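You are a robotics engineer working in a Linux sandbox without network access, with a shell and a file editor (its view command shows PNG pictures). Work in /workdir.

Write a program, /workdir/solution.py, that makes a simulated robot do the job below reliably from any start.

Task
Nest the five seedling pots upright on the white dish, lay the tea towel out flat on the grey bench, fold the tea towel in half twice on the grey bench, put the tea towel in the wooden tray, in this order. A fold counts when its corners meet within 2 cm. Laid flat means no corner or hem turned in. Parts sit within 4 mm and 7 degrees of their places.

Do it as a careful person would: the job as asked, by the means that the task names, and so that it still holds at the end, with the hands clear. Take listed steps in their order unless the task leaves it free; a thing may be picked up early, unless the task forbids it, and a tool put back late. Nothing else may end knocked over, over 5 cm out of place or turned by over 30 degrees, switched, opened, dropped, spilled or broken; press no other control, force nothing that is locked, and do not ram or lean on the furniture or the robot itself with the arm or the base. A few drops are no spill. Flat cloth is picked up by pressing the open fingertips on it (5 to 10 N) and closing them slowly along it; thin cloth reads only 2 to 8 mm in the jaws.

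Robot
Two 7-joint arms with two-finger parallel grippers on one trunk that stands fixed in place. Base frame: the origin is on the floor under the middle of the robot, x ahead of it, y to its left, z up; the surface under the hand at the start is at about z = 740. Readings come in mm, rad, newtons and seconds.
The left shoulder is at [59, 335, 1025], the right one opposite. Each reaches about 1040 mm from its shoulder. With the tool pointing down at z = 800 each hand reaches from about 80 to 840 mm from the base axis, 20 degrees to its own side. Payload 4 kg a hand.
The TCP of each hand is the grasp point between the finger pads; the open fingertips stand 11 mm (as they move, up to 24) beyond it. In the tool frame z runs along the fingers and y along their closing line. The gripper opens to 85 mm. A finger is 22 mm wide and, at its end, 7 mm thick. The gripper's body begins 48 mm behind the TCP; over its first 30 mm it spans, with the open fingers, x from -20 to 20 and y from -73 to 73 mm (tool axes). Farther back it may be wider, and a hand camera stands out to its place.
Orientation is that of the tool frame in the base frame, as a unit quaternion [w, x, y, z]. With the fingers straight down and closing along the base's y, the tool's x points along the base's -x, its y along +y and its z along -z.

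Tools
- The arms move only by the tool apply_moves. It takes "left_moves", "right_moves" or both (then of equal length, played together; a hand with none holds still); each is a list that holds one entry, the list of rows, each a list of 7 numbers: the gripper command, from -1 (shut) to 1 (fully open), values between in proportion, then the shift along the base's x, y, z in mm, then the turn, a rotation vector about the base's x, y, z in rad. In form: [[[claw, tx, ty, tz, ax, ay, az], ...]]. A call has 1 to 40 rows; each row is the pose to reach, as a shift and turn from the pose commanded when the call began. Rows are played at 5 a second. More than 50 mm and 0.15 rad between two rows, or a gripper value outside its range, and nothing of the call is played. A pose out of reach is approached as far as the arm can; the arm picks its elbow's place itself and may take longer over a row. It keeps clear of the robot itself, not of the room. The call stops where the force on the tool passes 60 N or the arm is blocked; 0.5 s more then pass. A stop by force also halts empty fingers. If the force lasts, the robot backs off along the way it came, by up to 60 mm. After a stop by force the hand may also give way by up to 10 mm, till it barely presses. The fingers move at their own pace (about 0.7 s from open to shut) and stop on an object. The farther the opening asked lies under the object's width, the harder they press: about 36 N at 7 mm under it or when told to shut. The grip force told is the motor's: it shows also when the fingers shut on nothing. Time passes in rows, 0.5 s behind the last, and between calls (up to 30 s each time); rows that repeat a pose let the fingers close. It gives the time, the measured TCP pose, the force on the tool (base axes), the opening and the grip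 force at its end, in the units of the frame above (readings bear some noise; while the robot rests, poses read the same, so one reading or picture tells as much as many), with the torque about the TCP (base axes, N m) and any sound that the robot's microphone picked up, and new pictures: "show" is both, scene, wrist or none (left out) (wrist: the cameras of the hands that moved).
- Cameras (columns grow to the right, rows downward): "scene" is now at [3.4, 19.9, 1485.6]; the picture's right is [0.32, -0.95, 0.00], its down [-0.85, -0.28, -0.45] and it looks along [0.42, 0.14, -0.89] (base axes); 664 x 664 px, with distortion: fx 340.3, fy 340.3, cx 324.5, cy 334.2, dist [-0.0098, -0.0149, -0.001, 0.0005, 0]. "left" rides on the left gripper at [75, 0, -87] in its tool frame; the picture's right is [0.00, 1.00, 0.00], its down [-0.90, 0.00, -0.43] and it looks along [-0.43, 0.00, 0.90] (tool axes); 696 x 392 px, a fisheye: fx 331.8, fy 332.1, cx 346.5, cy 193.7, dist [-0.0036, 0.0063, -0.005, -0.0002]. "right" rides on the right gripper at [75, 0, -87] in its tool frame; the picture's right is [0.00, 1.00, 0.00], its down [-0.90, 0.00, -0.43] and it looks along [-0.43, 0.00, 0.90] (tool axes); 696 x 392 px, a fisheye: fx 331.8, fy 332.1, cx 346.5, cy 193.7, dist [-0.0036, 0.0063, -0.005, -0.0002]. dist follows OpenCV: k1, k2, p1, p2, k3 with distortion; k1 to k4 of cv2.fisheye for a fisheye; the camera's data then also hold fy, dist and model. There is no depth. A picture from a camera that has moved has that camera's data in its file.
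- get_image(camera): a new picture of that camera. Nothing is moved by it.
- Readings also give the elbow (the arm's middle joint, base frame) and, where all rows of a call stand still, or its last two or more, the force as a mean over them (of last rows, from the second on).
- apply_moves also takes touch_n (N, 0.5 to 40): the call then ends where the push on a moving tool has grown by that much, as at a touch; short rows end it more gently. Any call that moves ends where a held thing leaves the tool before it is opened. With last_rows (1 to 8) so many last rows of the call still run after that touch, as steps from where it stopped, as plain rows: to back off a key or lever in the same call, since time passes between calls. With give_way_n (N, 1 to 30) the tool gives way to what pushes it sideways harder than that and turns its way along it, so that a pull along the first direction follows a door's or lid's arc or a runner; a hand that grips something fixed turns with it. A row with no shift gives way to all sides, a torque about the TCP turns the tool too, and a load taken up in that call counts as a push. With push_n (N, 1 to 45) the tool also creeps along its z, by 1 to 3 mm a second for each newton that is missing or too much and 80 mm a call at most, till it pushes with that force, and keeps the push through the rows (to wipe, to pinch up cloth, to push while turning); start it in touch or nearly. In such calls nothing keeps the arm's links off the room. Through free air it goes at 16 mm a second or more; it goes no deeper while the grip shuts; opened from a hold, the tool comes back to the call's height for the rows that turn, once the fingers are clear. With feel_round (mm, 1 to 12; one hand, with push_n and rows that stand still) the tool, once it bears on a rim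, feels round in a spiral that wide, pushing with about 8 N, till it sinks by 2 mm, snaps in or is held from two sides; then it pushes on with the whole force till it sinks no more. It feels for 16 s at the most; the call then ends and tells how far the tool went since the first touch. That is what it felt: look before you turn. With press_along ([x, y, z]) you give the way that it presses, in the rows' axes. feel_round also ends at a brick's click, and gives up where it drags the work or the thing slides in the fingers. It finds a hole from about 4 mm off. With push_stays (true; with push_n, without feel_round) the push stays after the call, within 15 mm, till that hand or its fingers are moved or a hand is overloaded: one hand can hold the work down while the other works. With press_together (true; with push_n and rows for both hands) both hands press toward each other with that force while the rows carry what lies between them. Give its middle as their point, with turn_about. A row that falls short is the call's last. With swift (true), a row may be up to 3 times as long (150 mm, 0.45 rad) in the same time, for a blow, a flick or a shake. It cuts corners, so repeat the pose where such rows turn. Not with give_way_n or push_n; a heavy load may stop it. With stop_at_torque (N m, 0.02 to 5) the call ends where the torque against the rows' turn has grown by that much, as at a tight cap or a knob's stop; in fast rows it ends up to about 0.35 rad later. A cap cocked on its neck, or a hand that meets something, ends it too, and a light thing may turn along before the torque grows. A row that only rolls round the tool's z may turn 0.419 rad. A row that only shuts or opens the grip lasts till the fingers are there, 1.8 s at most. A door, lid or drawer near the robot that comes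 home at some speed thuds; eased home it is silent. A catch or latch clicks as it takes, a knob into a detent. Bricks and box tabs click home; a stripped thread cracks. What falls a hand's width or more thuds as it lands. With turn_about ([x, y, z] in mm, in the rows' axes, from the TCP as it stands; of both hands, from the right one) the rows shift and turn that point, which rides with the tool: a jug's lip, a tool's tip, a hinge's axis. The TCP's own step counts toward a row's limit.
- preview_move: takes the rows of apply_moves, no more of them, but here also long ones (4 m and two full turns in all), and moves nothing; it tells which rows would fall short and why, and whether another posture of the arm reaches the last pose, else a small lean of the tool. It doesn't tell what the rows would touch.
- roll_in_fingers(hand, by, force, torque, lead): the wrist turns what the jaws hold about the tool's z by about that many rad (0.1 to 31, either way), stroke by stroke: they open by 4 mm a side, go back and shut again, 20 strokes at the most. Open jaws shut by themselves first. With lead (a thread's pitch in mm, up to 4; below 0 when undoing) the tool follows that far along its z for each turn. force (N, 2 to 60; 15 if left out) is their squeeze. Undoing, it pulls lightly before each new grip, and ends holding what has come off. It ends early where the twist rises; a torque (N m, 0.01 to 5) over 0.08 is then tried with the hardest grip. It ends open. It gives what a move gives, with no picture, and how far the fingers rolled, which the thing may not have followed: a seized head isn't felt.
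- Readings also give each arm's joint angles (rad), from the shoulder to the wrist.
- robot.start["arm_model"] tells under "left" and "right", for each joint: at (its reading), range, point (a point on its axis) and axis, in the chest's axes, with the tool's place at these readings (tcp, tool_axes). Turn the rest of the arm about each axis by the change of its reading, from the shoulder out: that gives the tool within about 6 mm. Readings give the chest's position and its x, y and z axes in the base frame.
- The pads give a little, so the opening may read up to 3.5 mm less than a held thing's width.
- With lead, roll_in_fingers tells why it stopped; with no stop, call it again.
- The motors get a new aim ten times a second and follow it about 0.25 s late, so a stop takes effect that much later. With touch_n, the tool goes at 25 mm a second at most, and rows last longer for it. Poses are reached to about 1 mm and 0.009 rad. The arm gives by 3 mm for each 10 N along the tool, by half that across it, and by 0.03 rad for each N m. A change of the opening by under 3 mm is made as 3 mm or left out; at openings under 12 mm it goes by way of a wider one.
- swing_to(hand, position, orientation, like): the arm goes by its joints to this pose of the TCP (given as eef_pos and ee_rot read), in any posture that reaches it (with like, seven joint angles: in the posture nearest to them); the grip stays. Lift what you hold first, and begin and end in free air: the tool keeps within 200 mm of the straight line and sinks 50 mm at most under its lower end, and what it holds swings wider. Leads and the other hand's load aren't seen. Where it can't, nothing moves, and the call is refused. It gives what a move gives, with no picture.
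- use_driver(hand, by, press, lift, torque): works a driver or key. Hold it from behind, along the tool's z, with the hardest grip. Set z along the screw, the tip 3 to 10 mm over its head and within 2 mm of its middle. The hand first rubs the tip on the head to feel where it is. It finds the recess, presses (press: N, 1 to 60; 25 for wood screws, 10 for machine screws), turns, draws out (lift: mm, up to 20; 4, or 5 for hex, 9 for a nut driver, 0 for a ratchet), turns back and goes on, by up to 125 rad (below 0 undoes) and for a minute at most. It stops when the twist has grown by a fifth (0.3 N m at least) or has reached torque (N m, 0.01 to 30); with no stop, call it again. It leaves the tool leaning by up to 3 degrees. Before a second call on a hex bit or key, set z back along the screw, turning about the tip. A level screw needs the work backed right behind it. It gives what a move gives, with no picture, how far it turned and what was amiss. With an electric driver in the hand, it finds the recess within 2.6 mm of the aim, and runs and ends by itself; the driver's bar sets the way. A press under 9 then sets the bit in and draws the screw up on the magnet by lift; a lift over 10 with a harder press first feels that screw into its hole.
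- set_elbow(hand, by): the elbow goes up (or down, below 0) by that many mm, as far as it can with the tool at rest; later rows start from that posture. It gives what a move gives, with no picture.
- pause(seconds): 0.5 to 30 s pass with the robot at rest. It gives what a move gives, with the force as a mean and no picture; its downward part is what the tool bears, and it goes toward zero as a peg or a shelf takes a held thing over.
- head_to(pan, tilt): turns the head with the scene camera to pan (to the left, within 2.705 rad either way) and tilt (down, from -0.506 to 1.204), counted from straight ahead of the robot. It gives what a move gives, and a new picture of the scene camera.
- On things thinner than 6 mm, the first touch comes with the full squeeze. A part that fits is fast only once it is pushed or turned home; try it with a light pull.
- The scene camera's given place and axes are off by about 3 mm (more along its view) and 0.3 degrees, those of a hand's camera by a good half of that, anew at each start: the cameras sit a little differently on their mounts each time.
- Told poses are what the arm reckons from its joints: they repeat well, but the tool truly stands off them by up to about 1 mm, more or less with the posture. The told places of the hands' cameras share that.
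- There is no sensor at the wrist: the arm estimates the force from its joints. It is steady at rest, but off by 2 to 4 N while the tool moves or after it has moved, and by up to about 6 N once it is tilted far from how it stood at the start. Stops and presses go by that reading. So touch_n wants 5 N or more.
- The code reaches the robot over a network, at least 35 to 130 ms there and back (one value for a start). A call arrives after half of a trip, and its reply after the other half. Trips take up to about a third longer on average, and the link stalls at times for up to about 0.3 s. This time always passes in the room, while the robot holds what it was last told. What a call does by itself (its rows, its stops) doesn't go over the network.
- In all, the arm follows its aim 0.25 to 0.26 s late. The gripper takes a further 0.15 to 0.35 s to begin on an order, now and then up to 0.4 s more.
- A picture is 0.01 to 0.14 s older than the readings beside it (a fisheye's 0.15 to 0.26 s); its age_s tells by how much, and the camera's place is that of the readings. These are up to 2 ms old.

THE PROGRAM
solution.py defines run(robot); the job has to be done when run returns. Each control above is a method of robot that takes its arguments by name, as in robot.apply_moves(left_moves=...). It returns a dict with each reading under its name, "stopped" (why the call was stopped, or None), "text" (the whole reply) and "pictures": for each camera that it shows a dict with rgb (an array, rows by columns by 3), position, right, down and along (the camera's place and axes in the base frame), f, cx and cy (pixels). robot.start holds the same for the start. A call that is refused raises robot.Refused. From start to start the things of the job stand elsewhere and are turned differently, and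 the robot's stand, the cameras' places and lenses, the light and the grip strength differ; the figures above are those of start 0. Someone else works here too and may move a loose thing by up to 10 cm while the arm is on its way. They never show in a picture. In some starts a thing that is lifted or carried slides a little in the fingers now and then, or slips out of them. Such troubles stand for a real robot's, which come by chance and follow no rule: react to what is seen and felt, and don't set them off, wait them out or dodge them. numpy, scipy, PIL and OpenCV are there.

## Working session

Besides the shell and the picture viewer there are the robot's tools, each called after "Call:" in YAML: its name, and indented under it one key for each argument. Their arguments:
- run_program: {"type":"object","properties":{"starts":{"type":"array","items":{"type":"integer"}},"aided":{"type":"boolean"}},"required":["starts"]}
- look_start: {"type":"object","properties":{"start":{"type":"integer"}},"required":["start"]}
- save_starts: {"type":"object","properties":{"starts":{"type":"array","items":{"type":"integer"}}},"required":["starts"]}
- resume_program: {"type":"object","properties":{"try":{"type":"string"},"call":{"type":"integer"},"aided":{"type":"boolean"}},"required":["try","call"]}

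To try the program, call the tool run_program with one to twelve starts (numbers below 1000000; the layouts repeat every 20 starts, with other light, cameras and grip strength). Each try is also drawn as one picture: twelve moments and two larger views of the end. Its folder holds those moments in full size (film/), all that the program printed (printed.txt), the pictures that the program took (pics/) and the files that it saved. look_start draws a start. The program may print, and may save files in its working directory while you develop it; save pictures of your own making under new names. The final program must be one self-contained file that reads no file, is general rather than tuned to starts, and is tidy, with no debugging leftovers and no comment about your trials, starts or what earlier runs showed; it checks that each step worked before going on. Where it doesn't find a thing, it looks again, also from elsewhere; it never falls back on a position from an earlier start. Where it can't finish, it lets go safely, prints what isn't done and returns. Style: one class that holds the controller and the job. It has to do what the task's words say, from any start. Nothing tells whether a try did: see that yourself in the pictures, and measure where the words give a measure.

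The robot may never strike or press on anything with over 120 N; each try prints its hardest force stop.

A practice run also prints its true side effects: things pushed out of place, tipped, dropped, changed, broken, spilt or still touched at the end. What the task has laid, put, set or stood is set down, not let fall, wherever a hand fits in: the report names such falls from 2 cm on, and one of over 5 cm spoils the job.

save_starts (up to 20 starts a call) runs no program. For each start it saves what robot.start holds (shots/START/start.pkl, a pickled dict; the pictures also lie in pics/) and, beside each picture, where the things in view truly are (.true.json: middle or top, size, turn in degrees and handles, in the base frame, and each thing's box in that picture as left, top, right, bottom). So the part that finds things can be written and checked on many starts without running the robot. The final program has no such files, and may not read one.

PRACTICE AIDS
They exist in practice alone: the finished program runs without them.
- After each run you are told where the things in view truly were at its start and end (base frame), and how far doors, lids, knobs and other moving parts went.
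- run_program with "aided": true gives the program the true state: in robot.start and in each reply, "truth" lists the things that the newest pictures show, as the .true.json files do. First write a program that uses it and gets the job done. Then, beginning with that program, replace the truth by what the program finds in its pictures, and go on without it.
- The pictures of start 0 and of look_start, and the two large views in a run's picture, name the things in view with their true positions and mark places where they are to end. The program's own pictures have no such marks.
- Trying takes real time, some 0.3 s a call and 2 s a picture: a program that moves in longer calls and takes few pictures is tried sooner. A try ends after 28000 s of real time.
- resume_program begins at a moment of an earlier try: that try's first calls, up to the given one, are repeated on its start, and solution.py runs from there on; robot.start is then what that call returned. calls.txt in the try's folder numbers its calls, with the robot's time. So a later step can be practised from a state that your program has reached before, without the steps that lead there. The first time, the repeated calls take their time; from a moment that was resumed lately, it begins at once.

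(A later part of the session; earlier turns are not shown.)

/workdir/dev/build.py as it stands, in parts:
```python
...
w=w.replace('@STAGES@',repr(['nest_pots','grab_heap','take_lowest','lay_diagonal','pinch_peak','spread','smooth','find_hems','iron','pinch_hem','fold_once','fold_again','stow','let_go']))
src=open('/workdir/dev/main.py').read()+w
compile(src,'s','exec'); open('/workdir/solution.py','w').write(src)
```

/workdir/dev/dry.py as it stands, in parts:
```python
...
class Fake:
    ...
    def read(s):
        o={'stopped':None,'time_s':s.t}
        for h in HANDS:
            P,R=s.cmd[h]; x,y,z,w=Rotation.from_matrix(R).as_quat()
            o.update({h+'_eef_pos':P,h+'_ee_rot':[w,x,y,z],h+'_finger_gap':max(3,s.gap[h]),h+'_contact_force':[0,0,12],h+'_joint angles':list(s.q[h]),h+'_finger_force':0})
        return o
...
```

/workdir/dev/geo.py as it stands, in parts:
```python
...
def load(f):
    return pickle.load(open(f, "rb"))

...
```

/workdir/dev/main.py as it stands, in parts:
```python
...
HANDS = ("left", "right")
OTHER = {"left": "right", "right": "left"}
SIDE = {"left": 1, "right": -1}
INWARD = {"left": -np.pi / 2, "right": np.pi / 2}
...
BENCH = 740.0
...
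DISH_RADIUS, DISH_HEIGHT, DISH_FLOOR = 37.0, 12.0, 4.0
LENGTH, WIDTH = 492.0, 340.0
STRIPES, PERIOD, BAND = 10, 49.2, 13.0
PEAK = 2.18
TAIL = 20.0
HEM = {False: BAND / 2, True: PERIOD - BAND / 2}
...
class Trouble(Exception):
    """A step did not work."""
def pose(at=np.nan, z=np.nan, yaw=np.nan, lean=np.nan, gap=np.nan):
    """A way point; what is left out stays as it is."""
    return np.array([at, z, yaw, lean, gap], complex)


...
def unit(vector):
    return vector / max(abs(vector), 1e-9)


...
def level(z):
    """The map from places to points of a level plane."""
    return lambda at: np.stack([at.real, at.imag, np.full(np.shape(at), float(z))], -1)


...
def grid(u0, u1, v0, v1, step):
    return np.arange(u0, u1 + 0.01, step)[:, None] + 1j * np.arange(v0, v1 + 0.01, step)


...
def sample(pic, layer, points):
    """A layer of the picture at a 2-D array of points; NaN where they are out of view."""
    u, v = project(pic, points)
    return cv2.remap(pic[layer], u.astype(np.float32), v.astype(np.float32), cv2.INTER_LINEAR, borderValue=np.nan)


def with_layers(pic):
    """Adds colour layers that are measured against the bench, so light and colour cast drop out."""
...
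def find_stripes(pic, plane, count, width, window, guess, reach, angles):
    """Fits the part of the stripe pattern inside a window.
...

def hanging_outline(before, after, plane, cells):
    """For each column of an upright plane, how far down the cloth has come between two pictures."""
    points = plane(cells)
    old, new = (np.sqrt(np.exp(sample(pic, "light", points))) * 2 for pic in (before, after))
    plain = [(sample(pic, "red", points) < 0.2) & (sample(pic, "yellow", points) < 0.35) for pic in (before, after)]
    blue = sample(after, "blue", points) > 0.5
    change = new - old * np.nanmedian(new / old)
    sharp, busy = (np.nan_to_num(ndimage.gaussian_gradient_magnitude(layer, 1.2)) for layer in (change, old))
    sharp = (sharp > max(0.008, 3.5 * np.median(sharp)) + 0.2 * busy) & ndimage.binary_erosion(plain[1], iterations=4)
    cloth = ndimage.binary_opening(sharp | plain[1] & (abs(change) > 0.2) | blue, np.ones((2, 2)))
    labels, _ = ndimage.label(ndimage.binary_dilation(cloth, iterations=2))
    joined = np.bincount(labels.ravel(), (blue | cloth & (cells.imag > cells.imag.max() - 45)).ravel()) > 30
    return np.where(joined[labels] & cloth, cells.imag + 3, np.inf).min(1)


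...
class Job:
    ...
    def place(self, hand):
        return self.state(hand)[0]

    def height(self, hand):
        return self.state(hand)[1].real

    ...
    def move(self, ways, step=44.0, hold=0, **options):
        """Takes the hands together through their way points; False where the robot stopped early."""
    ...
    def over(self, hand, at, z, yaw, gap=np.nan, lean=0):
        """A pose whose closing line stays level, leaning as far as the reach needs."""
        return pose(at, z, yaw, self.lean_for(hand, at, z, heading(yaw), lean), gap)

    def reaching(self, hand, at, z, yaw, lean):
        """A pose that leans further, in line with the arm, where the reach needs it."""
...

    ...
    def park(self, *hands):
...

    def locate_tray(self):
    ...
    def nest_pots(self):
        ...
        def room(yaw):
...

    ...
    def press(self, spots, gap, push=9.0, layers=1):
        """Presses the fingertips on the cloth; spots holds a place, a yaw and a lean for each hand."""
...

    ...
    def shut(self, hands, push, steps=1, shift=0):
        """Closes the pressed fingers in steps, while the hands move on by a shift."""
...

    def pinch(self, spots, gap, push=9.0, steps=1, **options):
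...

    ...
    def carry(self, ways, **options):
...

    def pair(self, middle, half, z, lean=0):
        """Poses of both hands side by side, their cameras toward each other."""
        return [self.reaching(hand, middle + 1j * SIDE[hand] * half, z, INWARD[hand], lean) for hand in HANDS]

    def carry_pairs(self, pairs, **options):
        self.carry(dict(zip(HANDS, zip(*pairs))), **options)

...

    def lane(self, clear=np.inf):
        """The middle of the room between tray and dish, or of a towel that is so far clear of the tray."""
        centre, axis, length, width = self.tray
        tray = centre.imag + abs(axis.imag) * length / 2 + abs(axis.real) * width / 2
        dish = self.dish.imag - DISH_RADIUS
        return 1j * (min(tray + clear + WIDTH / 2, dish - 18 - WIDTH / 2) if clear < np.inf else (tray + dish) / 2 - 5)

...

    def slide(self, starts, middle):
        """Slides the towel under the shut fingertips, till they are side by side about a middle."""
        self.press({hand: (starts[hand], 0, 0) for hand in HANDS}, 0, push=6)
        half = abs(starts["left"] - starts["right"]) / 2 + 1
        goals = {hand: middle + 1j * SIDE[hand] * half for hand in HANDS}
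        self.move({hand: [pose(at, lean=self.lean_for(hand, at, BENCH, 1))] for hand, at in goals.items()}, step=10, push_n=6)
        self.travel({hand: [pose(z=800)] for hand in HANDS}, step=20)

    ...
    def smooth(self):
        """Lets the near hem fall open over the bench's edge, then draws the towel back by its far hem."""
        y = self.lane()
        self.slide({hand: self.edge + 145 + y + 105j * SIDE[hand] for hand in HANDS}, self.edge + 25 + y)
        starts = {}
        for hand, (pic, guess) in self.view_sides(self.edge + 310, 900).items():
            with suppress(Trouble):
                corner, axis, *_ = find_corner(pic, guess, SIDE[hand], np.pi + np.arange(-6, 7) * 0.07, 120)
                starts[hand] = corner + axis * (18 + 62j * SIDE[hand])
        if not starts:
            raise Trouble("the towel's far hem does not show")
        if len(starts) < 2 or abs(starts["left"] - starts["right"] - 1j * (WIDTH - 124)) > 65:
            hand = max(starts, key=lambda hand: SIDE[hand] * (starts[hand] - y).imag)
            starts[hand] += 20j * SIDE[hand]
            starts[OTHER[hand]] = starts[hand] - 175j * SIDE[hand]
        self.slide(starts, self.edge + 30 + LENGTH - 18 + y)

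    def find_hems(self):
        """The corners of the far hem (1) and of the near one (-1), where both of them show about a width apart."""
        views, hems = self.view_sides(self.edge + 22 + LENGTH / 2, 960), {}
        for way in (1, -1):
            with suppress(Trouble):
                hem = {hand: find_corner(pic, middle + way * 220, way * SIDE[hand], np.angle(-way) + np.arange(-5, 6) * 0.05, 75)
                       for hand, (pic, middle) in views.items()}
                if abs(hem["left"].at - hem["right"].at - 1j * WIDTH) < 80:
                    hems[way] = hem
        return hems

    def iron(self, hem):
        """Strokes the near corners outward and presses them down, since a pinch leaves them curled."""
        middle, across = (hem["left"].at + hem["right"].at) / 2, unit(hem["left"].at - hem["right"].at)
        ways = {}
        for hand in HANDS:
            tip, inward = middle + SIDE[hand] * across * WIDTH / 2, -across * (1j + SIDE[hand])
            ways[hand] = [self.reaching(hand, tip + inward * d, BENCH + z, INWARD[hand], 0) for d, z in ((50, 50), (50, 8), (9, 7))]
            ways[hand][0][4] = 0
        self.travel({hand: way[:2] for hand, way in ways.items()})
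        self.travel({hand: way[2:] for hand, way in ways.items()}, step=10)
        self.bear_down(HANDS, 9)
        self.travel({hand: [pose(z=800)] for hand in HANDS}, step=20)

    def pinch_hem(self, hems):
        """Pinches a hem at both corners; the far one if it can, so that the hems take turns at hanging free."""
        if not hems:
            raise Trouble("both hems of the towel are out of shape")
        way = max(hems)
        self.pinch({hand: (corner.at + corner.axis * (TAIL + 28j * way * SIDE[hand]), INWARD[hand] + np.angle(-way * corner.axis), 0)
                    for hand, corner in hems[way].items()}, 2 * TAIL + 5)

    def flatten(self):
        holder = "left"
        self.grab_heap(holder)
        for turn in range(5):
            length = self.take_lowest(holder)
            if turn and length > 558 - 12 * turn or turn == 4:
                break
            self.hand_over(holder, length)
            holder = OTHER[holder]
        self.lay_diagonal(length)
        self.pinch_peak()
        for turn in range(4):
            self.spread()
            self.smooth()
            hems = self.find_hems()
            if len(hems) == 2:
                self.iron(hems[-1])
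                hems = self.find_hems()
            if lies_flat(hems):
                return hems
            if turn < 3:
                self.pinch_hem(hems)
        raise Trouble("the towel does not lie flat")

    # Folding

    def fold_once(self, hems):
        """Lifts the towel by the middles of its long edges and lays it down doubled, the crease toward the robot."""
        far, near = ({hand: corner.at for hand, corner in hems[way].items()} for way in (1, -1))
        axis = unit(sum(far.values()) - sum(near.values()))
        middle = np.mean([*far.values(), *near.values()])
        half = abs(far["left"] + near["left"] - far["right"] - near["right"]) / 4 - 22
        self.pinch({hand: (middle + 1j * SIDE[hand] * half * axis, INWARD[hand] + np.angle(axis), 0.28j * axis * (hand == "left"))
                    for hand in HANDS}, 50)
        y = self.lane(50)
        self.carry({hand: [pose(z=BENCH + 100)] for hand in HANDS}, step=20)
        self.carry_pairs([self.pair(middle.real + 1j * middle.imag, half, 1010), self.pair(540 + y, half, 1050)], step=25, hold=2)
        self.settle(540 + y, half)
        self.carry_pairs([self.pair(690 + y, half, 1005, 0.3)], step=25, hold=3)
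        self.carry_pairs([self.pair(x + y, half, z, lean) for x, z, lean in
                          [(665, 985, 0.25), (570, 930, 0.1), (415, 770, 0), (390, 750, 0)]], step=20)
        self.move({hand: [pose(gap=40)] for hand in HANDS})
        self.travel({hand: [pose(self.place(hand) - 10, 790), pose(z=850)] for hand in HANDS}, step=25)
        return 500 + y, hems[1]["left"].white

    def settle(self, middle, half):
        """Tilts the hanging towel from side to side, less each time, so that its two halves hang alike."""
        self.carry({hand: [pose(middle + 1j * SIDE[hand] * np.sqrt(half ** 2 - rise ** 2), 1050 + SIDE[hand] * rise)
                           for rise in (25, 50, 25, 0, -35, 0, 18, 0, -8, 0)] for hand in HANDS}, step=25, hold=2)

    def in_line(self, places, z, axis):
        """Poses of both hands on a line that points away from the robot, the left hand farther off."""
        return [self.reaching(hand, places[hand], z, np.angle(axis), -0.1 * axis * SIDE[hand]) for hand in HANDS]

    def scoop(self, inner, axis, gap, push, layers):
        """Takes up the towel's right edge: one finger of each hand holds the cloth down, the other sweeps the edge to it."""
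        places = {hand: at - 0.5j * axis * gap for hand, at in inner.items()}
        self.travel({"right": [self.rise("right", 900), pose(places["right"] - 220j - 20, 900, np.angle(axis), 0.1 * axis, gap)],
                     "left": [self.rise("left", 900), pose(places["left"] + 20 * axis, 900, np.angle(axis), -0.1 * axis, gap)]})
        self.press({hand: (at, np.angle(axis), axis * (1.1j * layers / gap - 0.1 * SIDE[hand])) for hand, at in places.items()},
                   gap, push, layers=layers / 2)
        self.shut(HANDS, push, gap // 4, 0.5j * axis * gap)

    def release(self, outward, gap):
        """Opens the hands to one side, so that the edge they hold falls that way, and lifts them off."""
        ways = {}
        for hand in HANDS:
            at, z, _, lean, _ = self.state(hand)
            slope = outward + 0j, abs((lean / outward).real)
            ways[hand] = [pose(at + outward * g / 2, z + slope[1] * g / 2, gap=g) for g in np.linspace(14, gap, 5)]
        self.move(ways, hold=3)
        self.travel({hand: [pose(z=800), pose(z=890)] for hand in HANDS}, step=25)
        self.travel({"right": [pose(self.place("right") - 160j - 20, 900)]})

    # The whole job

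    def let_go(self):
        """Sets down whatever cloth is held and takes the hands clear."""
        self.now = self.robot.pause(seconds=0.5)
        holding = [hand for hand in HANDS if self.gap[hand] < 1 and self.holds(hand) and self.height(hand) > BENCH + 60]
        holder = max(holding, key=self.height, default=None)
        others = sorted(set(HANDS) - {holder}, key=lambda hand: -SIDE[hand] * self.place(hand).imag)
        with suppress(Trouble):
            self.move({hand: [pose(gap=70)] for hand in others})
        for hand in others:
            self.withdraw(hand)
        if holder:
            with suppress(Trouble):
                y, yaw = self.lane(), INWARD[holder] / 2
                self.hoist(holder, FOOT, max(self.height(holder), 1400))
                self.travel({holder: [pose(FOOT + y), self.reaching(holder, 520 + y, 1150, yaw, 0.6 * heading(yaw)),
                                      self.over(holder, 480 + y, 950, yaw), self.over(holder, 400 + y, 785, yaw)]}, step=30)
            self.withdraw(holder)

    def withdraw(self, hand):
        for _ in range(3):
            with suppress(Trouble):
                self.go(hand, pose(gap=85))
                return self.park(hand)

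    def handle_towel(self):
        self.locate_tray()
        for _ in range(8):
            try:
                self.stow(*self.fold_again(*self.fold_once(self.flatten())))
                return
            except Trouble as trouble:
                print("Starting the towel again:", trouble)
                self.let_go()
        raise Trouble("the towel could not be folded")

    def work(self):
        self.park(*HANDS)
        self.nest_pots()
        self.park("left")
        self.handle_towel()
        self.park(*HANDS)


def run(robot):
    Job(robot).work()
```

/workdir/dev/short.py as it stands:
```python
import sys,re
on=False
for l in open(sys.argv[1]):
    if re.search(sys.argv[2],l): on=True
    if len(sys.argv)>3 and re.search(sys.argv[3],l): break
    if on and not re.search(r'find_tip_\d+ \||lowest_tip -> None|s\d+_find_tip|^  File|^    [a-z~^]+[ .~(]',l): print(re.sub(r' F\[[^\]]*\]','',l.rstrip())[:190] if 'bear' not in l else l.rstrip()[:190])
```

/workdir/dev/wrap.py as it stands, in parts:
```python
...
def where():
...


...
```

View /workdir/viz/e.png

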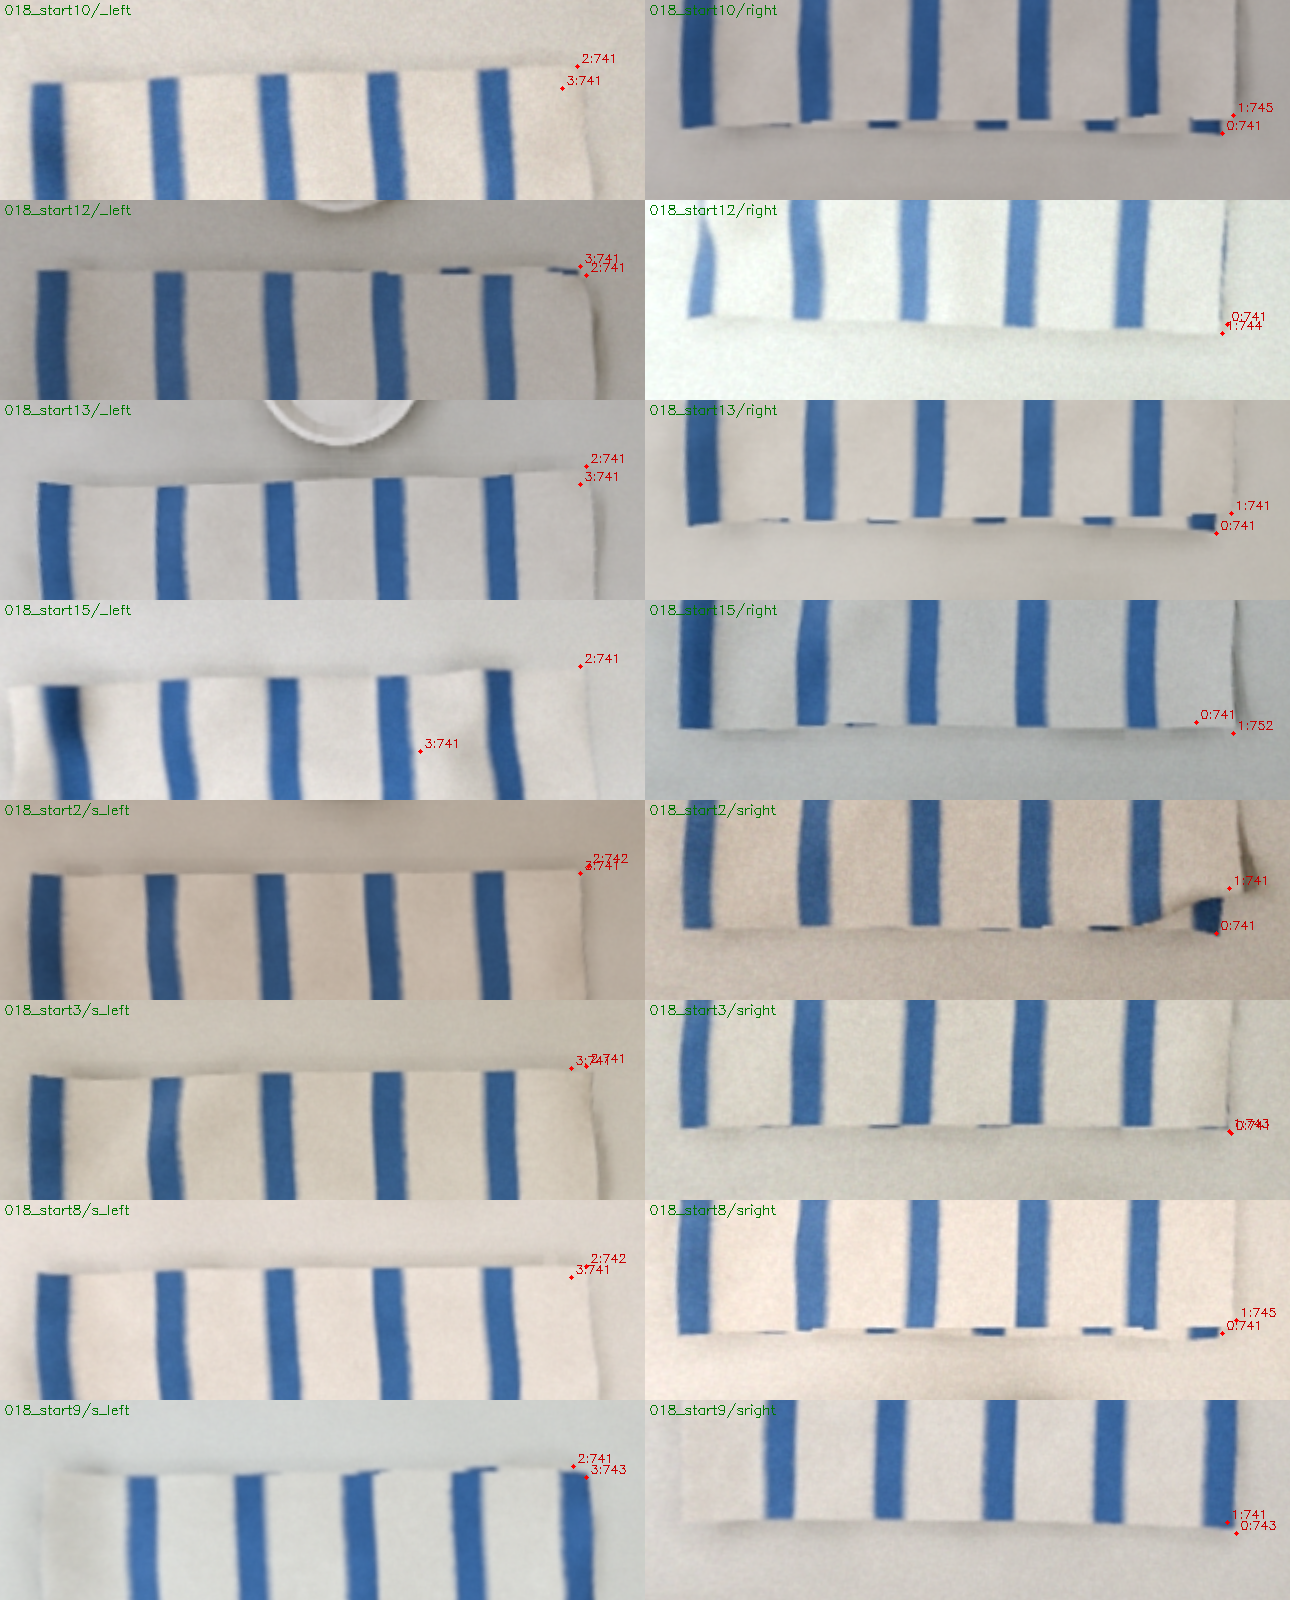

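```bash
cd /workdir; python - <<'E'
import json,numpy as np
for n in range(20):
    T=json.load(open(f'shots/{n}/pics/000_left.true.json'))['things']+json.load(open(f'shots/{n}/pics/000_scene.true.json'))['things']
    d=[t for t in T if t['name']=='white dish'][0]['centre']; tr=[t for t in T if t['name']=='wooden tray'][0]
    ax=np.exp(1j*np.radians(tr['yaw'])); ax=ax if abs(ax.real)>.7 else 1j*ax; ax*=np.sign(ax.real)
    c=complex(*tr['centre'][:2]); k=[c+ax*complex(a*157,118) for a in(1,-1)]
    e=max(p.imag for p in k)
    print(n,'dish',np.round(d[:2]),'tray',np.round(c),round(np.degrees(np.angle(ax))),'left corners',np.round(k),'room',round(d[1]-37-e))
E
sed -n 1,60p dev/geo.py; python dev/short.py runs/018_start3/log.txt '== fold_once' '== stow' | cut -c1-170
```

```text
0 dish [507. 508.] tray (392-193j) 9 left corners [529. -52.j 218.-101.j] room 523
1 dish [506. 419.] tray (488-188j) 19 left corners [598. -25.j 301.-128.j] room 407
2 dish [516. 462.] tray (477-170j) 18 left corners [590.  -9.j 291.-106.j] room 434
3 dish [514. 488.] tray (470-206j) 22 left corners [571. -38.j 280.-155.j] room 489
4 dish [510. 474.] tray (413-221j) -22 left corners [603.-170.j 312. -53.j] room 490
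5 dish [511. 482.] tray (456-225j) 1 left corners [611.-104.j 297.-110.j] room 549
6 dish [505. 479.] tray (482-148j) 11 left corners [614. -2.j 305.-62.j] room 444
7 dish [509. 482.] tray (382-178j) -8 left corners [554.-83.j 243.-39.j] room 484
8 dish [498. 548.] tray (422-31j) 15 left corners [543.+124.j 240. +42.j] room 387
9 dish [508. 472.] tray (414-227j) -13 left corners [594.-147.j 288. -77.j] room 512
10 dish [512. 497.] tray (407-212j) 3 left corners [558. -86.j 244.-102.j] room 546
11 dish [511. 464.] tray (454-158j) -24 left corners [645.-114.j 359. +14.j] room 413
12 dish [508. 472.] tray (489-127j) 11 left corners [621.+19.j 312.-41.j] room 416
13 dish [506. 463.] tray (454-137j) 16 left corners [572.+20.j 271.-67.j] room 406
14 dish [504. 430.] tray (415-196j) -26 left corners [608.-159.j 326. -21.j] room 414
15 dish [509. 488.] tray (487-132j) -1 left corners [646.-17.j 332.-11.j] room 462
16 dish [509. 449.] tray (480-169j) -23 left corners [671.-122.j 382.  +1.j] room 411
17 dish [511. 481.] tray (408-139j) -2 left corners [569.-27.j 255.-16.j] room 460
18 dish [505. 456.] tray (430-182j) 5 left corners [576.-51.j 263.-78.j] room 470
19 dish [506. 476.] tray (420-229j) -26 left corners [613.-192.j 331. -54.j] room 493
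import numpy as np, cv2, pickle
from scipy.spatial.transform import Rotation as Rot

def project(pic, P):
    P = np.asarray(P, float)
    d = P - pic["position"]
    x, y, z = d @ pic["right"], d @ pic["down"], d @ pic["along"]
    k = pic["dist"]
    if pic["model"] == "fisheye":
        r = np.hypot(x, y) + 1e-9
        t = np.arctan2(r, z)
        s = t * (1 + k[0] * t**2 + k[1] * t**4 + k[2] * t**6 + k[3] * t**8) / r
        u, v = x * s, y * s
    else:
        z = np.maximum(z, 1e-3)
        a, b = x / z, y / z
        r2 = np.minimum(a * a + b * b, 2.5)
        s = 1 + k[0] * r2 + k[1] * r2**2 + k[4] * r2**3
        u = a * s + 2 * k[2] * a * b + k[3] * (r2 + 2 * a * a)
        v = b * s + k[2] * (r2 + 2 * b * b) + 2 * k[3] * a * b
    return np.stack([pic["f"] * u + pic["cx"], pic["fy"] * v + pic["cy"]], -1)

def ortho(pic, x0, x1, y0, y1, z=741, res=1.0):
    xs = np.arange(x1, x0, -res); ys = np.arange(y1, y0, -res)
    X, Y = np.meshgrid(xs, ys, indexing="ij")
    uv = project(pic, np.stack([X, Y, np.full_like(X, z)], -1)).astype(np.float32)
    return cv2.remap(pic["rgb"], uv[..., 0], uv[..., 1], cv2.INTER_CUBIC)

def load(f):
    return pickle.load(open(f, "rb"))

MODEL = load("/workdir/shots/0/start.pkl")["arm_model"]
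CHEST = np.array([0, 0, 1024.7])

def fk(h, q):
    m = MODEL[h]
    R, t = np.eye(3), np.zeros(3)
    pts, axes = [], []
    for p, a, q0, qi in zip(m["point"], m["axis"], m["at"], q):
        p, a = np.array(p), np.array(a)
        pts.append(R @ p + t + CHEST); axes.append(R @ a)
        Ri = Rot.from_rotvec(a * (qi - q0)).as_matrix()
        t = R @ (p - Ri @ p) + t
        R = R @ Ri
    return R @ m["tcp"] + t + CHEST, R @ np.array(m["tool_axes"]).T, np.array(pts), np.array(axes)

def ik(h, p, r, q, iters=60):
    q = np.array(q, float)
    lo, hi = np.array(MODEL[h]["range"]).T
    for _ in range(iters):
        P, R, pts, axes = fk(h, q)
        e = np.r_[(p - P) / 300, Rot.from_matrix(r.as_matrix() @ R.T).as_rotvec()]
        if np.linalg.norm(e) < 1e-3: break
        J = np.vstack([np.cross(axes, P - pts).T / 300, axes.T])
        free = np.ones(7)
        for _ in range(2):
            Jf = J * free
            dq = Jf.T @ np.linalg.solve(Jf @ Jf.T + 0.003 * np.eye(6), e)
            free = free * ~(((q <= lo + 0.02) & (dq < 0)) | ((q >= hi - 0.02) & (dq > 0)))
        q = np.clip(q + dq * min(1, 0.3 / max(np.abs(dq).max(), 1e-9)), lo + 0.02, hi - 0.02)
== fold_once({1: {'left': Corner(at=np.complex128(70 after call 172
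339s/1419 press_640 | l 449.2+349.1j z745.8 gap 50.4 gf 0 | r 451.1+51.5j z745.6 gap 49.7 gf 0
340s/1423 bear_down_646 | l 449.4+350.7j z740.2 F[1.0, -0.6, 3.7] gap 50.9 gf 0 | r 451.5+52.1j z738.7 F[-0.6, -2.3, 8.1] gap 50.4 gf 2
341s/1428 bear_down_646 | l 449.7+350.7j z739.8 F[0.5, -1.1, 8.8] gap 51.1 gf 1 | r 451.5+52.1j z738.7 F[-0.1, -2.6, 8.6] gap 50.4 gf 2
347s/1453 shut_653 | l 450.5+350.6j z743.0 gap 2.9 gf 31 | r 451.9+53.7j z741.7 gap 3.1 gf 4
348s/1462 fold_once_913 | l 448.8+351.0j z836.1 gap 2.4 gf 31 | r 450.9+51.6j z834.9 gap 2.4 gf 31
352s/1478 fold_once_914 | l 540.9+329.8j z1049.2 gap 2.4 gf 30 | r 539.4+32.2j z1049.6 gap 2.4 gf 31
    s041_settle_1117_scene [[518, 9, 819], [529, 11, 821], [544, 354, 819], [536, 347, 822]] open 0.06
356s/1502 settle_925 | l 539.9+329.9j z1050.3 gap 2.4 gf 31 | r 540.0+33.3j z1050.0 gap 2.4 gf 31
    s042_settle_1120_scene [[534, 8, 819], [542, 11, 821], [547, 355, 821], [540, 348, 823]] open 0.06
359s/1515 fold_once_916 | l 690.0+330.3j z1005.4 gap 2.4 gf 31 | r 690.6+33.2j z1005.5 gap 2.4 gf 31
364s/1539 fold_once_917 | l 389.9+329.7j z749.7 gap 2.4 gf 30 | r 389.9+33.2j z749.3 gap 2.4 gf 31
365s/1545 fold_once_919 | l 389.8+329.7j z749.7 gap 40.3 gf 0 | r 390.0+32.2j z749.6 gap 40.3 gf 0
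367s/1548 fold_once_920 | l 380.3+329.8j z849.9 gap 40.3 gf 0 | r 379.8+32.7j z850.1 gap 40.3 gf 0
== fold_again
369s/1550 view_edges_1130 | l 540.0+381.6j z915.3 gap 85.2 gf 0 | r 540.6-19.0j z915.0 gap 84.7 gf 0
    s043_view_edges_1131_left [[619, 8, 741], [618, 9, 743], [619, 355, 741], [612, 354, 741]] open 0.51
    s044_view_edges_1131_right [[619, 8, 741], [618, 9, 743], [619, 355, 741], [612, 354, 741]] open 0.51
RES1 True (-1.0+1.0j, 7.0+1.0j) top (618.0+9.0j, 619.0+355.0j) crease (372.0+8.0j, 376.0+351.0j)
373s/1556 scoop_935 | r 376.7-195.8j z899.8 gap 47.5 gf 0 | l 606.4+24.6j z899.4 gap 46.8 gf 0
375s/1560 press_640 | l 588.2+23.0j z746.4 gap 46.8 gf 0 | r 397.1+23.9j z746.3 gap 47.5 gf 0
376s/1564 bear_down_646 | l 587.4+23.5j z739.0 F[-0.8, 0.4, 7.0] gap 47.3 gf 1 | r 397.3+24.5j z739.4 F[-2.4, -2.6, 9.7] gap 48.0 gf 1
379s/1581 shut_653 | l 588.2+43.4j z741.7 gap 6.0 gf 27 | r 399.5+47.5j z742.3 gap 5.5 gf 27
    s045_corners_1102_left [[618, 37, 741], [614, 32, 747], [620, 349, 742], [613, 348, 741]] open 0.46
EXP2 39 47 d 1.01 gaps 6.0 5.5 moved (29.0, 23.0, -6.00, -6.00)
383s/1601 arc_1160 | l 587.4+184.2j z833.6 gap 6.0 gf 26 | r 398.1+180.1j z834.8 gap 5.3 gf 27
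    s046_fold_again_1162_left [[617, 179, 831], [613, 173, 838], [620, 349, 741], [613, 348, 741]] open 0.32
    s047_fold_again_1162_scene [[617, 179, 831], [613, 173, 838], [620, 349, 741], [613, 348, 741]] open 0.32
386s/1620 arc_1160 | l 589.8+315.9j z751.2 gap 6.0 gf 26 | r 401.3+313.0j z751.4 gap 5.3 gf 27
    s048_fold_again_1164_left [[619, 309, 751], [615, 305, 756], [620, 352, 742], [613, 352, 741]] open 0.26
389s/1630 release_948 | l 589.1+344.4j z750.7 gap 55.9 gf 0 | r 401.3+341.8j z753.3 gap 55.9 gf 0
391s/1632 release_949 | l 589.0+343.9j z890.2 gap 55.9 gf 0 | r 401.8+341.7j z889.4 gap 55.9 gf 0
393s/1635 release_950 | r 382.2+181.1j z901.1 gap 55.9 gf 0
    s049_fold_again_1166_left [[618, 352, 759], [620, 360, 755], [619, 358, 743], [612, 357, 741]] open 0.26
397s/1639 view_top_1135 | l 524.8+263.4j z949.6 gap 85.2 gf 0
    s050_view_top_1136_left [[618, 352, 759], [620, 360, 755], [619, 358, 743], [612, 357, 741]] open 0.26
RES2 8.54 (-1.0-3.0j, 1.0+5.0j, 0.0+3.0j, -7.0+2.0j) static moved (0.0+3.0j, 0.0+3.0j)
```

```bash
cd /workdir; cp dev/main.py dev/main_v5.py; python - <<'E'
import re
s=open('dev/main.py').read()
def sub(a,b,n=1):
    global s
    assert s.count(a)>=1,a
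    s=s.replace(a,b) if n==0 else s.replace(a,b,n)
def between(a,b,new):
    global s
    i=s.index(a); j=s.index(b,i); s=s[:i]+new+s[j:]

sub('LENGTH, WIDTH = 492.0, 340.0\nSTRIPES, PERIOD, BAND = 10, 49.2, 13.0','LENGTH, WIDTH = 492.0, 340.0\nFOLDED_LENGTH, FOLDED_WIDTH = 244.0, 166.0\nPERIOD, BAND = 49.2, 13.0')
sub('def hanging_outline(','''def stripe_reach(pic, z, start, along, out):
    """How far the stripes of any layer reach beyond a line, at the near and at the far end of the folded towel."""
    cells = grid(-10, FOLDED_LENGTH + 10, -45, 45, 1.0)
    blue = sample(pic, "blue", level(z)(start + along * cells.real + out * cells.imag)) > 0.5
    reach = np.where(ndimage.binary_opening(blue, np.ones((5, 1))), cells.imag + 0.5, -45).max(1)
    return np.array([reach[:80].max(), reach[-115:].max()])


def hanging_outline(''')

between('    def pair(self','    def carry_pairs','''    def pair(self, middle, half, z, lean=0, roll=0, slope=0, shy=0):
        """Poses of both hands side by side, their cameras toward each other.

        The right hand rolls as it leans, the left one may shy from the pots, and the line between them may slope.
        """
        step, rise = 1j * half * np.cos(slope), half * np.sin(slope)
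        return [self.reaching("left", middle + step, z + rise, INWARD["left"], lean + 1j * shy),
                self.reaching("right", middle - step, z - rise, INWARD["right"] + roll * lean, lean)]

''')
between('    def lane(self','    def slide(','''    def room(self):
        """From where to where the bench is free between tray and dish."""
        centre, axis, length, width = self.tray
        return centre.imag + abs(axis.imag) * length / 2 + abs(axis.real) * width / 2, self.dish.imag - DISH_RADIUS

    def lane(self):
        return 1j * (np.mean(self.room()) - 5)

    def hang(self, roll):
        """Lifts the towel by two corners of a hem and draws that hem straight; gives half the hands' distance."""
        y = self.lane()
        self.carry({hand: [pose(z=self.height(hand) + 90)] for hand in HANDS}, step=30)
        self.carry_pairs([self.pair(450 + y - 20j, 125, 1030, 0.1), self.pair(540 + y, 125, 1290, 1.0, roll)], step=35)
        wide = self.pair(540 + y, 175, 1290, 1.0, roll)
        self.move({hand: [end] for hand, end in zip(HANDS, wide)}, step=5, touch_n=5)
        return abs(self.place("left") - self.place("right")) / 2 - 5

    def shake_out(self, half, roll):
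        """Slopes the held hem to either side, less each time, so that an edge that is turned in falls open."""
        self.carry_pairs([self.pair(540 + self.lane(), half, 1320, 1.0, roll, slope)
                          for slope in (0, 0.3, 0.6, 0.6, 0.3, 0, -0.25, 0, 0.1, 0)], step=30)

    def spread(self, first):
        """Lays the hanging towel down toward the robot, its free hem trailing."""
        roll = 0.7 * first
        half, y = self.hang(roll), self.lane()
        if first:
            self.shake_out(half, roll)
        self.carry_pairs([self.pair(730 + y, half, 1290, 1.25, roll)], step=22, hold=3)
        way = [(720, 1225, 1.2), (615, 1168, 0.9), (450, 1030, 0.4), (310, 870, 0), (self.edge + 25, 765, 0)]
        self.carry_pairs([self.pair(x + y, half, z, lean, roll) for x, z, lean in way], step=22)
        self.move({hand: [pose(gap=60)] for hand in HANDS})
        self.travel({hand: [pose(self.place(hand) - 10, 790), pose(z=850)] for hand in HANDS}, step=20)
        if any(map(self.twisted, HANDS)):
            self.park(*HANDS)

''')
sub('''            starts[OTHER[hand]] = starts[hand] - 175j * SIDE[hand]
''','''            starts[OTHER[hand]] = starts[hand] - 175j * SIDE[hand]
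            y += 40j * SIDE[hand]
''')
sub('np.angle(-way) + np.arange(-5, 6) * 0.05, 75)','np.angle(-way) + np.arange(-7, 8) * 0.06, 100)')
between('    def iron(','    def pinch_hem','')
sub('''            self.spread()
''','''            self.spread(turn == 0)
''')
sub('''            if len(hems) == 2:
                self.iron(hems[-1])
                hems = self.find_hems()
''','')
between('    # Folding','    # The whole job','''    # Folding

    def fold_once(self, hems):
        """Lifts the towel by the middles of its long edges and lays it down doubled; gives the crease's middle."""
        far, near = ({hand: corner.at for hand, corner in hems[way].items()} for way in (1, -1))
        axis = unit(sum(far.values()) - sum(near.values()))
        middle = np.mean([*far.values(), *near.values()])
        half = abs(far["left"] + near["left"] - far["right"] - near["right"]) / 4 - 22
        shy = np.clip((95 + middle.imag + half - self.dish.imag) / 130, 0, 0.3)
        self.pinch({hand: (middle + 1j * SIDE[hand] * half * axis, INWARD[hand] + np.angle(axis), 1j * axis * shy * (hand == "left"))
                    for hand in HANDS}, 50)
        low, high = self.room()
        y = 1j * min(max(230, low + WIDTH / 2 + 15), high - WIDTH / 2 - 18)
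        self.carry({hand: [pose(z=BENCH + 100)] for hand in HANDS}, step=20)
        self.carry_pairs([self.pair(at, half, z, shy=shy) for at, z in ((middle, 1010), (540 + y, 1050))], step=25, hold=2)
        self.settle(540 + y, half, shy)
        self.carry_pairs([self.pair(690 + y, half, 990, 0.6, shy=shy)], step=25, hold=3)
        way = [(660, 970, 0.6), (570, 952, 0.5), (470, 920, 0.3), (330, 770, 0.1), (305, 750, 0.1)]
        self.carry_pairs([self.pair(x + y, half, z, lean, shy=shy) for x, z, lean in way], step=20)
        self.move({hand: [pose(gap=40)] for hand in HANDS})
        self.travel({hand: [pose(self.place(hand) - 10, 790), pose(z=850)] for hand in HANDS}, step=25)
        return 290 + y

    def settle(self, middle, half, shy):
        """Slopes the hanging towel from side to side, less each time, so that its two halves hang alike."""
        self.carry_pairs([self.pair(middle, half, 1050, slope=slope, shy=shy)
                          for slope in (0.17, 0.34, 0.17, 0, -0.24, 0, 0.12, 0, -0.05, 0)], step=25, hold=2)

    def check(self, good, complaint):
        if not good:
            raise Trouble(complaint)

    def survey_half(self, crease, white):
        """Checks the first fold; gives the places for both hands on the line midway between the long edges."""
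        self.travel({hand: [self.rise(hand, 900), self.over(hand, crease + 150 + 205j * SIDE[hand], 915, INWARD[hand], 85)]
                     for hand in HANDS}, hold=1)
        reach = {}
        for hand in HANDS:
            pic, side = self.look(hand), SIDE[hand]
            edge = crease + 0.5j * side * WIDTH
            first = edge + FOLDED_LENGTH - HEM[white]
            window = (-30, 200, *sorted((-30 * side, 70 * side)))
            end, _, quality = find_stripes(pic, level(BENCH + 5), 5, side * WIDTH, window, first - 85 - 20j * side, 24,
                                           np.pi + np.arange(-3, 4) * 0.04)
            self.check(quality > 0.7 and abs((end - first).real) < 7, "the first fold is not in the middle")
            reach[hand] = stripe_reach(pic, BENCH + 4, edge, 1, 1j * side)
        self.check(abs(reach["left"] + reach["right"] - 7).max() < 12, "the corners of the first fold do not meet")
        near, far = 0.5j * (reach["left"] - reach["right"])
        return {"left": crease + FOLDED_LENGTH - 28 + far, "right": crease + 24 + near}

    def in_line(self, middle, half, z, axis, lean=0):
        """Poses of both hands on a line that points away from the robot, the left hand farther off."""
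        return [self.reaching(hand, middle + SIDE[hand] * half * axis, z, np.angle(axis), axis * (1j * lean - 0.1 * SIDE[hand]))
                for hand in HANDS]

    def press_in_line(self, places, axis, gap, push, layers, lean=0):
        self.travel({"right": [self.rise("right", 900), pose(places["right"] - 220j + 20, 900, np.angle(axis), 0.1 * axis, gap)],
                     "left": [self.rise("left", 900), pose(places["left"] + 20 * axis, 900, np.angle(axis), -0.1 * axis, gap)]})
        self.press({hand: (at, np.angle(axis), axis * (1j * lean - 0.1 * SIDE[hand])) for hand, at in places.items()}, gap, push, layers)

    def leave_line(self, way):
        """Lifts the open hands off the cloth and takes the right one out of the left one's way."""
        self.travel({hand: [pose(self.place(hand) + way, 800), pose(z=890)] for hand in HANDS}, step=25)
        self.travel({"right": [pose(self.place("right") - 180j + 20, 900, lean=0)]})

    GAP2, PUSH2, LEAN2 = 42, 10, 1.1

    def fold_again(self, places):
        """Lifts the doubled towel by its middle line and lays it down to the right; gives its middle."""
        middle, span = (places["left"] + places["right"]) / 2, places["left"] - places["right"]
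        axis, half = unit(span), abs(span) / 2
        self.press_in_line(places, axis, self.GAP2, self.PUSH2, 2)
        self.shut(HANDS, self.PUSH2)
        lean = self.LEAN2
        self.carry_pairs([self.in_line(middle, half, 790, axis), self.in_line(middle + 10j, half, 870, axis, 0.45 * lean),
                          self.in_line(middle + 40j, half, 930, 1, 0.8 * lean)], step=20, hold=2)
        self.carry_pairs([self.in_line(middle + 145j, half, 915, 1, lean)], step=20, hold=3)
        way = [(120, 895, lean), (55, 880, lean), (0, 855, 0.85 * lean), (-80, 775, 0.5), (-100, 756, 0.4)]
        self.carry_pairs([self.in_line(middle + 1j * y, half, z, 1, lean) for y, z, lean in way], step=16)
        self.move({hand: [pose(gap=36)] for hand in HANDS})
        self.leave_line(-25j)
        return middle - 30j

    def survey_quarter(self, hand, middle, axis, white, z):
        """Checks the twice folded towel; gives its middle, its long axis and its width."""
        side = 1j * axis * SIDE[hand]
        self.travel({hand: [self.rise(hand, 900), self.over(hand, middle + 30 * axis - 5 * side, 950, np.angle(-side), 85, -0.25 * side)]},
                    hold=1)
        pic = self.look(hand)
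        window = (-30, 225, -20, FOLDED_WIDTH + 20)
        guess = middle + axis * (FOLDED_LENGTH / 2 - HEM[white] - 97.5)
        end, back, quality = find_stripes(pic, level(z), 5, FOLDED_WIDTH, window, guess, 45, np.angle(-axis) + np.arange(-4, 5) * 0.05)
        self.check(quality > 0.65, "the towel's top layer is out of shape")
        axis = -back
        start = end + back * (FOLDED_LENGTH - HEM[white] + 0.5j * FOLDED_WIDTH)
        left, right = (stripe_reach(pic, z - 4, start + 0.5j * way * FOLDED_WIDTH * axis, axis, 1j * way * axis) for way in (1, -1))
        self.check(abs(left + right - 2).max() < 12, "the corners of the second fold do not meet")
        near, far = start - 1j * axis * (FOLDED_WIDTH / 2 + right) + axis * np.array([30, FOLDED_LENGTH - 55])
        axis = unit(far - near)
        return near + axis * (FOLDED_LENGTH / 2 - 30), axis

    def stow(self, crease, axis):
        """Takes the folded towel up by its crease and lays it in the tray.

        One finger of each hand holds the cloth down, and the other sweeps the crease up to it.
        """
        gap, push, half = 64, 8, 96
        at = crease + 1j * axis * (gap - 9)
        self.press_in_line({hand: at + axis * (half * SIDE[hand] - 0.5j * gap) for hand in HANDS}, axis, gap, push, 2, 0.07)
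        self.shut(HANDS, push, gap // 4, 0.5j * axis * gap)
        centre, along, *_ = self.tray
        self.carry_pairs([self.in_line(at + 1j * axis * y, half, z, axis) for y, z in ((10, 780), (50, 860), (0, 905))]
                         + [self.in_line(centre + 88j * along, half, 905, along)], step=20, hold=3)
        self.carry_pairs([self.in_line(centre + 1j * along * y, half, z, along)
                          for y, z in ((83, 872), (53, 845), (-22, 775), (-42, 757))], step=12, hold=2)
        self.move({hand: [pose(self.place(hand) - 0.5j * along * gap, gap=gap) for gap in (14, 24, 34, 44, 54)] for hand in HANDS}, hold=3)
        self.leave_line(0)
        self.travel({"left": [pose(self.place("left") + 250j + 30, 930)]})
        self.park("left")

''')
between('    def handle_towel','def run(','''    def fold_and_stow(self):
        hems = self.flatten()
        white = hems[1]["left"].white
        middle = self.fold_again(self.survey_half(self.fold_once(hems), white))
        self.stow(*self.survey_quarter("left", middle, 1, white, BENCH + 11))
        self.survey_quarter("right", *self.tray[:2], white, BENCH + 17)

    def handle_towel(self):
        self.locate_tray()
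        for _ in range(8):
            try:
                return self.fold_and_stow()
            except Trouble as trouble:
                print("Starting the towel again:", trouble)
                self.let_go()
        raise Trouble("the towel could not be folded")

    def work(self):
        self.park(*HANDS)
        self.nest_pots()
        self.park("left")
        self.handle_towel()
        self.park(*HANDS)


''')
open('dev/main.py','w').write(s)
E
grep -n "STRIPES\|lane(" dev/main.py
cat > dev/t_half.py <<'E'
import sys,pickle,glob,re; sys.path.insert(0,'dev')
import numpy as np, main
from main import *
for run in sorted(glob.glob('runs/018_*')):
    fs=sorted(glob.glob(run+'/s*view_edges*pkl'))
    if not fs: continue
    ds={('left' if 'left.pkl' in f else 'right'):pickle.load(open(f,'rb')) for f in fs}
    c=np.array([t for t in ds['left']['truth'] if t['name']=='tea towel'][0]['own_corners'])
    y=(ds['left']['state']['left_eef_pos'][1]+ds['left']['state']['right_eef_pos'][1])/2
    class J(Job):
        def __init__(s): pass
        travel=rise=over=lambda *a,**k:0
        def look(s,h): return with_layers(ds[h]['pic'])
        def check(s,g,m):
            f=sys._getframe(1).f_locals
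            print('   ',g,m[:20],round(f['quality'],2),np.round(f['end']-f['first']),f['reach'] if 'corn' in m else '')
    print(run, 'true middle at hem',c[:,1].mean()-y)
    p=J().survey_half(375+1j*y,not run.endswith('start9'))
    print('   ',{h:np.round(v-1j*y,1) for h,v in p.items()})
E
python dev/t_half.py
```

```text
250:        blue = np.nan_to_num(sample(pic, "blue", plane(guess + heading(angle) * (wide - middle))))
260:        return np.nan_to_num(sample(pic, "blue", plane(complex(p[0], p[1]) + heading(p[2] / arm) * (cells - middle))))
323:    points = plane(cells)
346:                tips.append(eye + depth * (plane(np.array(column + 1j * seen[2])) - eye))
807:    def lane(self):
812:        y = self.lane()
821:        self.carry_pairs([self.pair(540 + self.lane(), half, 1320, 1.0, roll, slope)
827:        half, y = self.hang(roll), self.lane()
848:        places = {hand: x + self.lane() + 135j * SIDE[hand] for hand in HANDS}
854:        y = self.lane()
1044:                y, yaw = self.lane(), INWARD[holder] / 2
runs/018_start10 true middle at hem 2.8000000000000114
    True the first fold is no 0.96 (-0+11j) 
    True the first fold is no 0.95 (2+3j) 
    True the corners of the f 0.95 (2+3j) {'left': array([4.5, 8.5]), 'right': array([0.5, 3.5])}
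    {'left': np.complex128(591+2.5j), 'right': np.complex128(399+2j)}
runs/018_start12 true middle at hem -5.5
    True the first fold is no 0.97 (2-3j) 
    True the first fold is no 0.86 (-3-6j) 
    True the corners of the f 0.86 (-3-6j) {'left': array([-3.5, -2.5]), 'right': array([2.5, 6.5])}
    {'left': np.complex128(591-4.5j), 'right': np.complex128(399-3j)}
runs/018_start13 true middle at hem 0.5
    True the first fold is no 1.0 (2+4j) 
    True the first fold is no 0.97 (4-0j) 
    True the corners of the f 0.97 (4-0j) {'left': array([0.5, 4.5]), 'right': array([3.5, 5.5])}
    {'left': np.complex128(591-0.5j), 'right': np.complex128(399-1.5j)}
runs/018_start15 true middle at hem -2.75
    True the first fold is no 1.0 (4+9j) 
    True the first fold is no 1.0 (1+5j) 
    True the corners of the f 1.0 (1+5j) {'left': array([2.5, 6.5]), 'right': array([-5.5, -5.5])}
    {'left': np.complex128(591+6j), 'right': np.complex128(399+4j)}
runs/018_start2 true middle at hem 5.450000000000017
    True the first fold is no 0.99 (-1+7j) 
    True the first fold is no 0.96 (3-1j) 
    True the corners of the f 0.96 (3-1j) {'left': array([3.5, 4.5]), 'right': array([1.5, 3.5])}
    {'left': np.complex128(591+0.5j), 'right': np.complex128(399+1j)}
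runs/018_start3 true middle at hem 0.25
    True the first fold is no 0.93 (1+3j) 
    True the first fold is no 1.0 (-1-1j) 
    True the corners of the f 1.0 (-1-1j) {'left': array([-0.5,  2.5]), 'right': array([0.5, 0.5])}
    {'left': np.complex128(591+1j), 'right': np.complex128(399-0.5j)}
runs/018_start8 true middle at hem 1.150000000000034
    True the first fold is no 0.98 (2+9j) 
    True the first fold is no 0.94 (1-3j) 
    True the corners of the f 0.94 (1-3j) {'left': array([4.5, 5.5]), 'right': array([4.5, 6.5])}
    {'left': np.complex128(591-0.5j), 'right': np.complex128(399+0j)}
runs/018_start9 true middle at hem -0.45000000000001705
    True the first fold is no 1.0 (2+6j) 
    True the first fold is no 1.0 (-0-4j) 
    True the corners of the f 1.0 (-0-4j) {'left': array([1.5, 4.5]), 'right': array([-0.5,  3.5])}
    {'left': np.complex128(591+0.5j), 'right': np.complex128(399+1j)}
```

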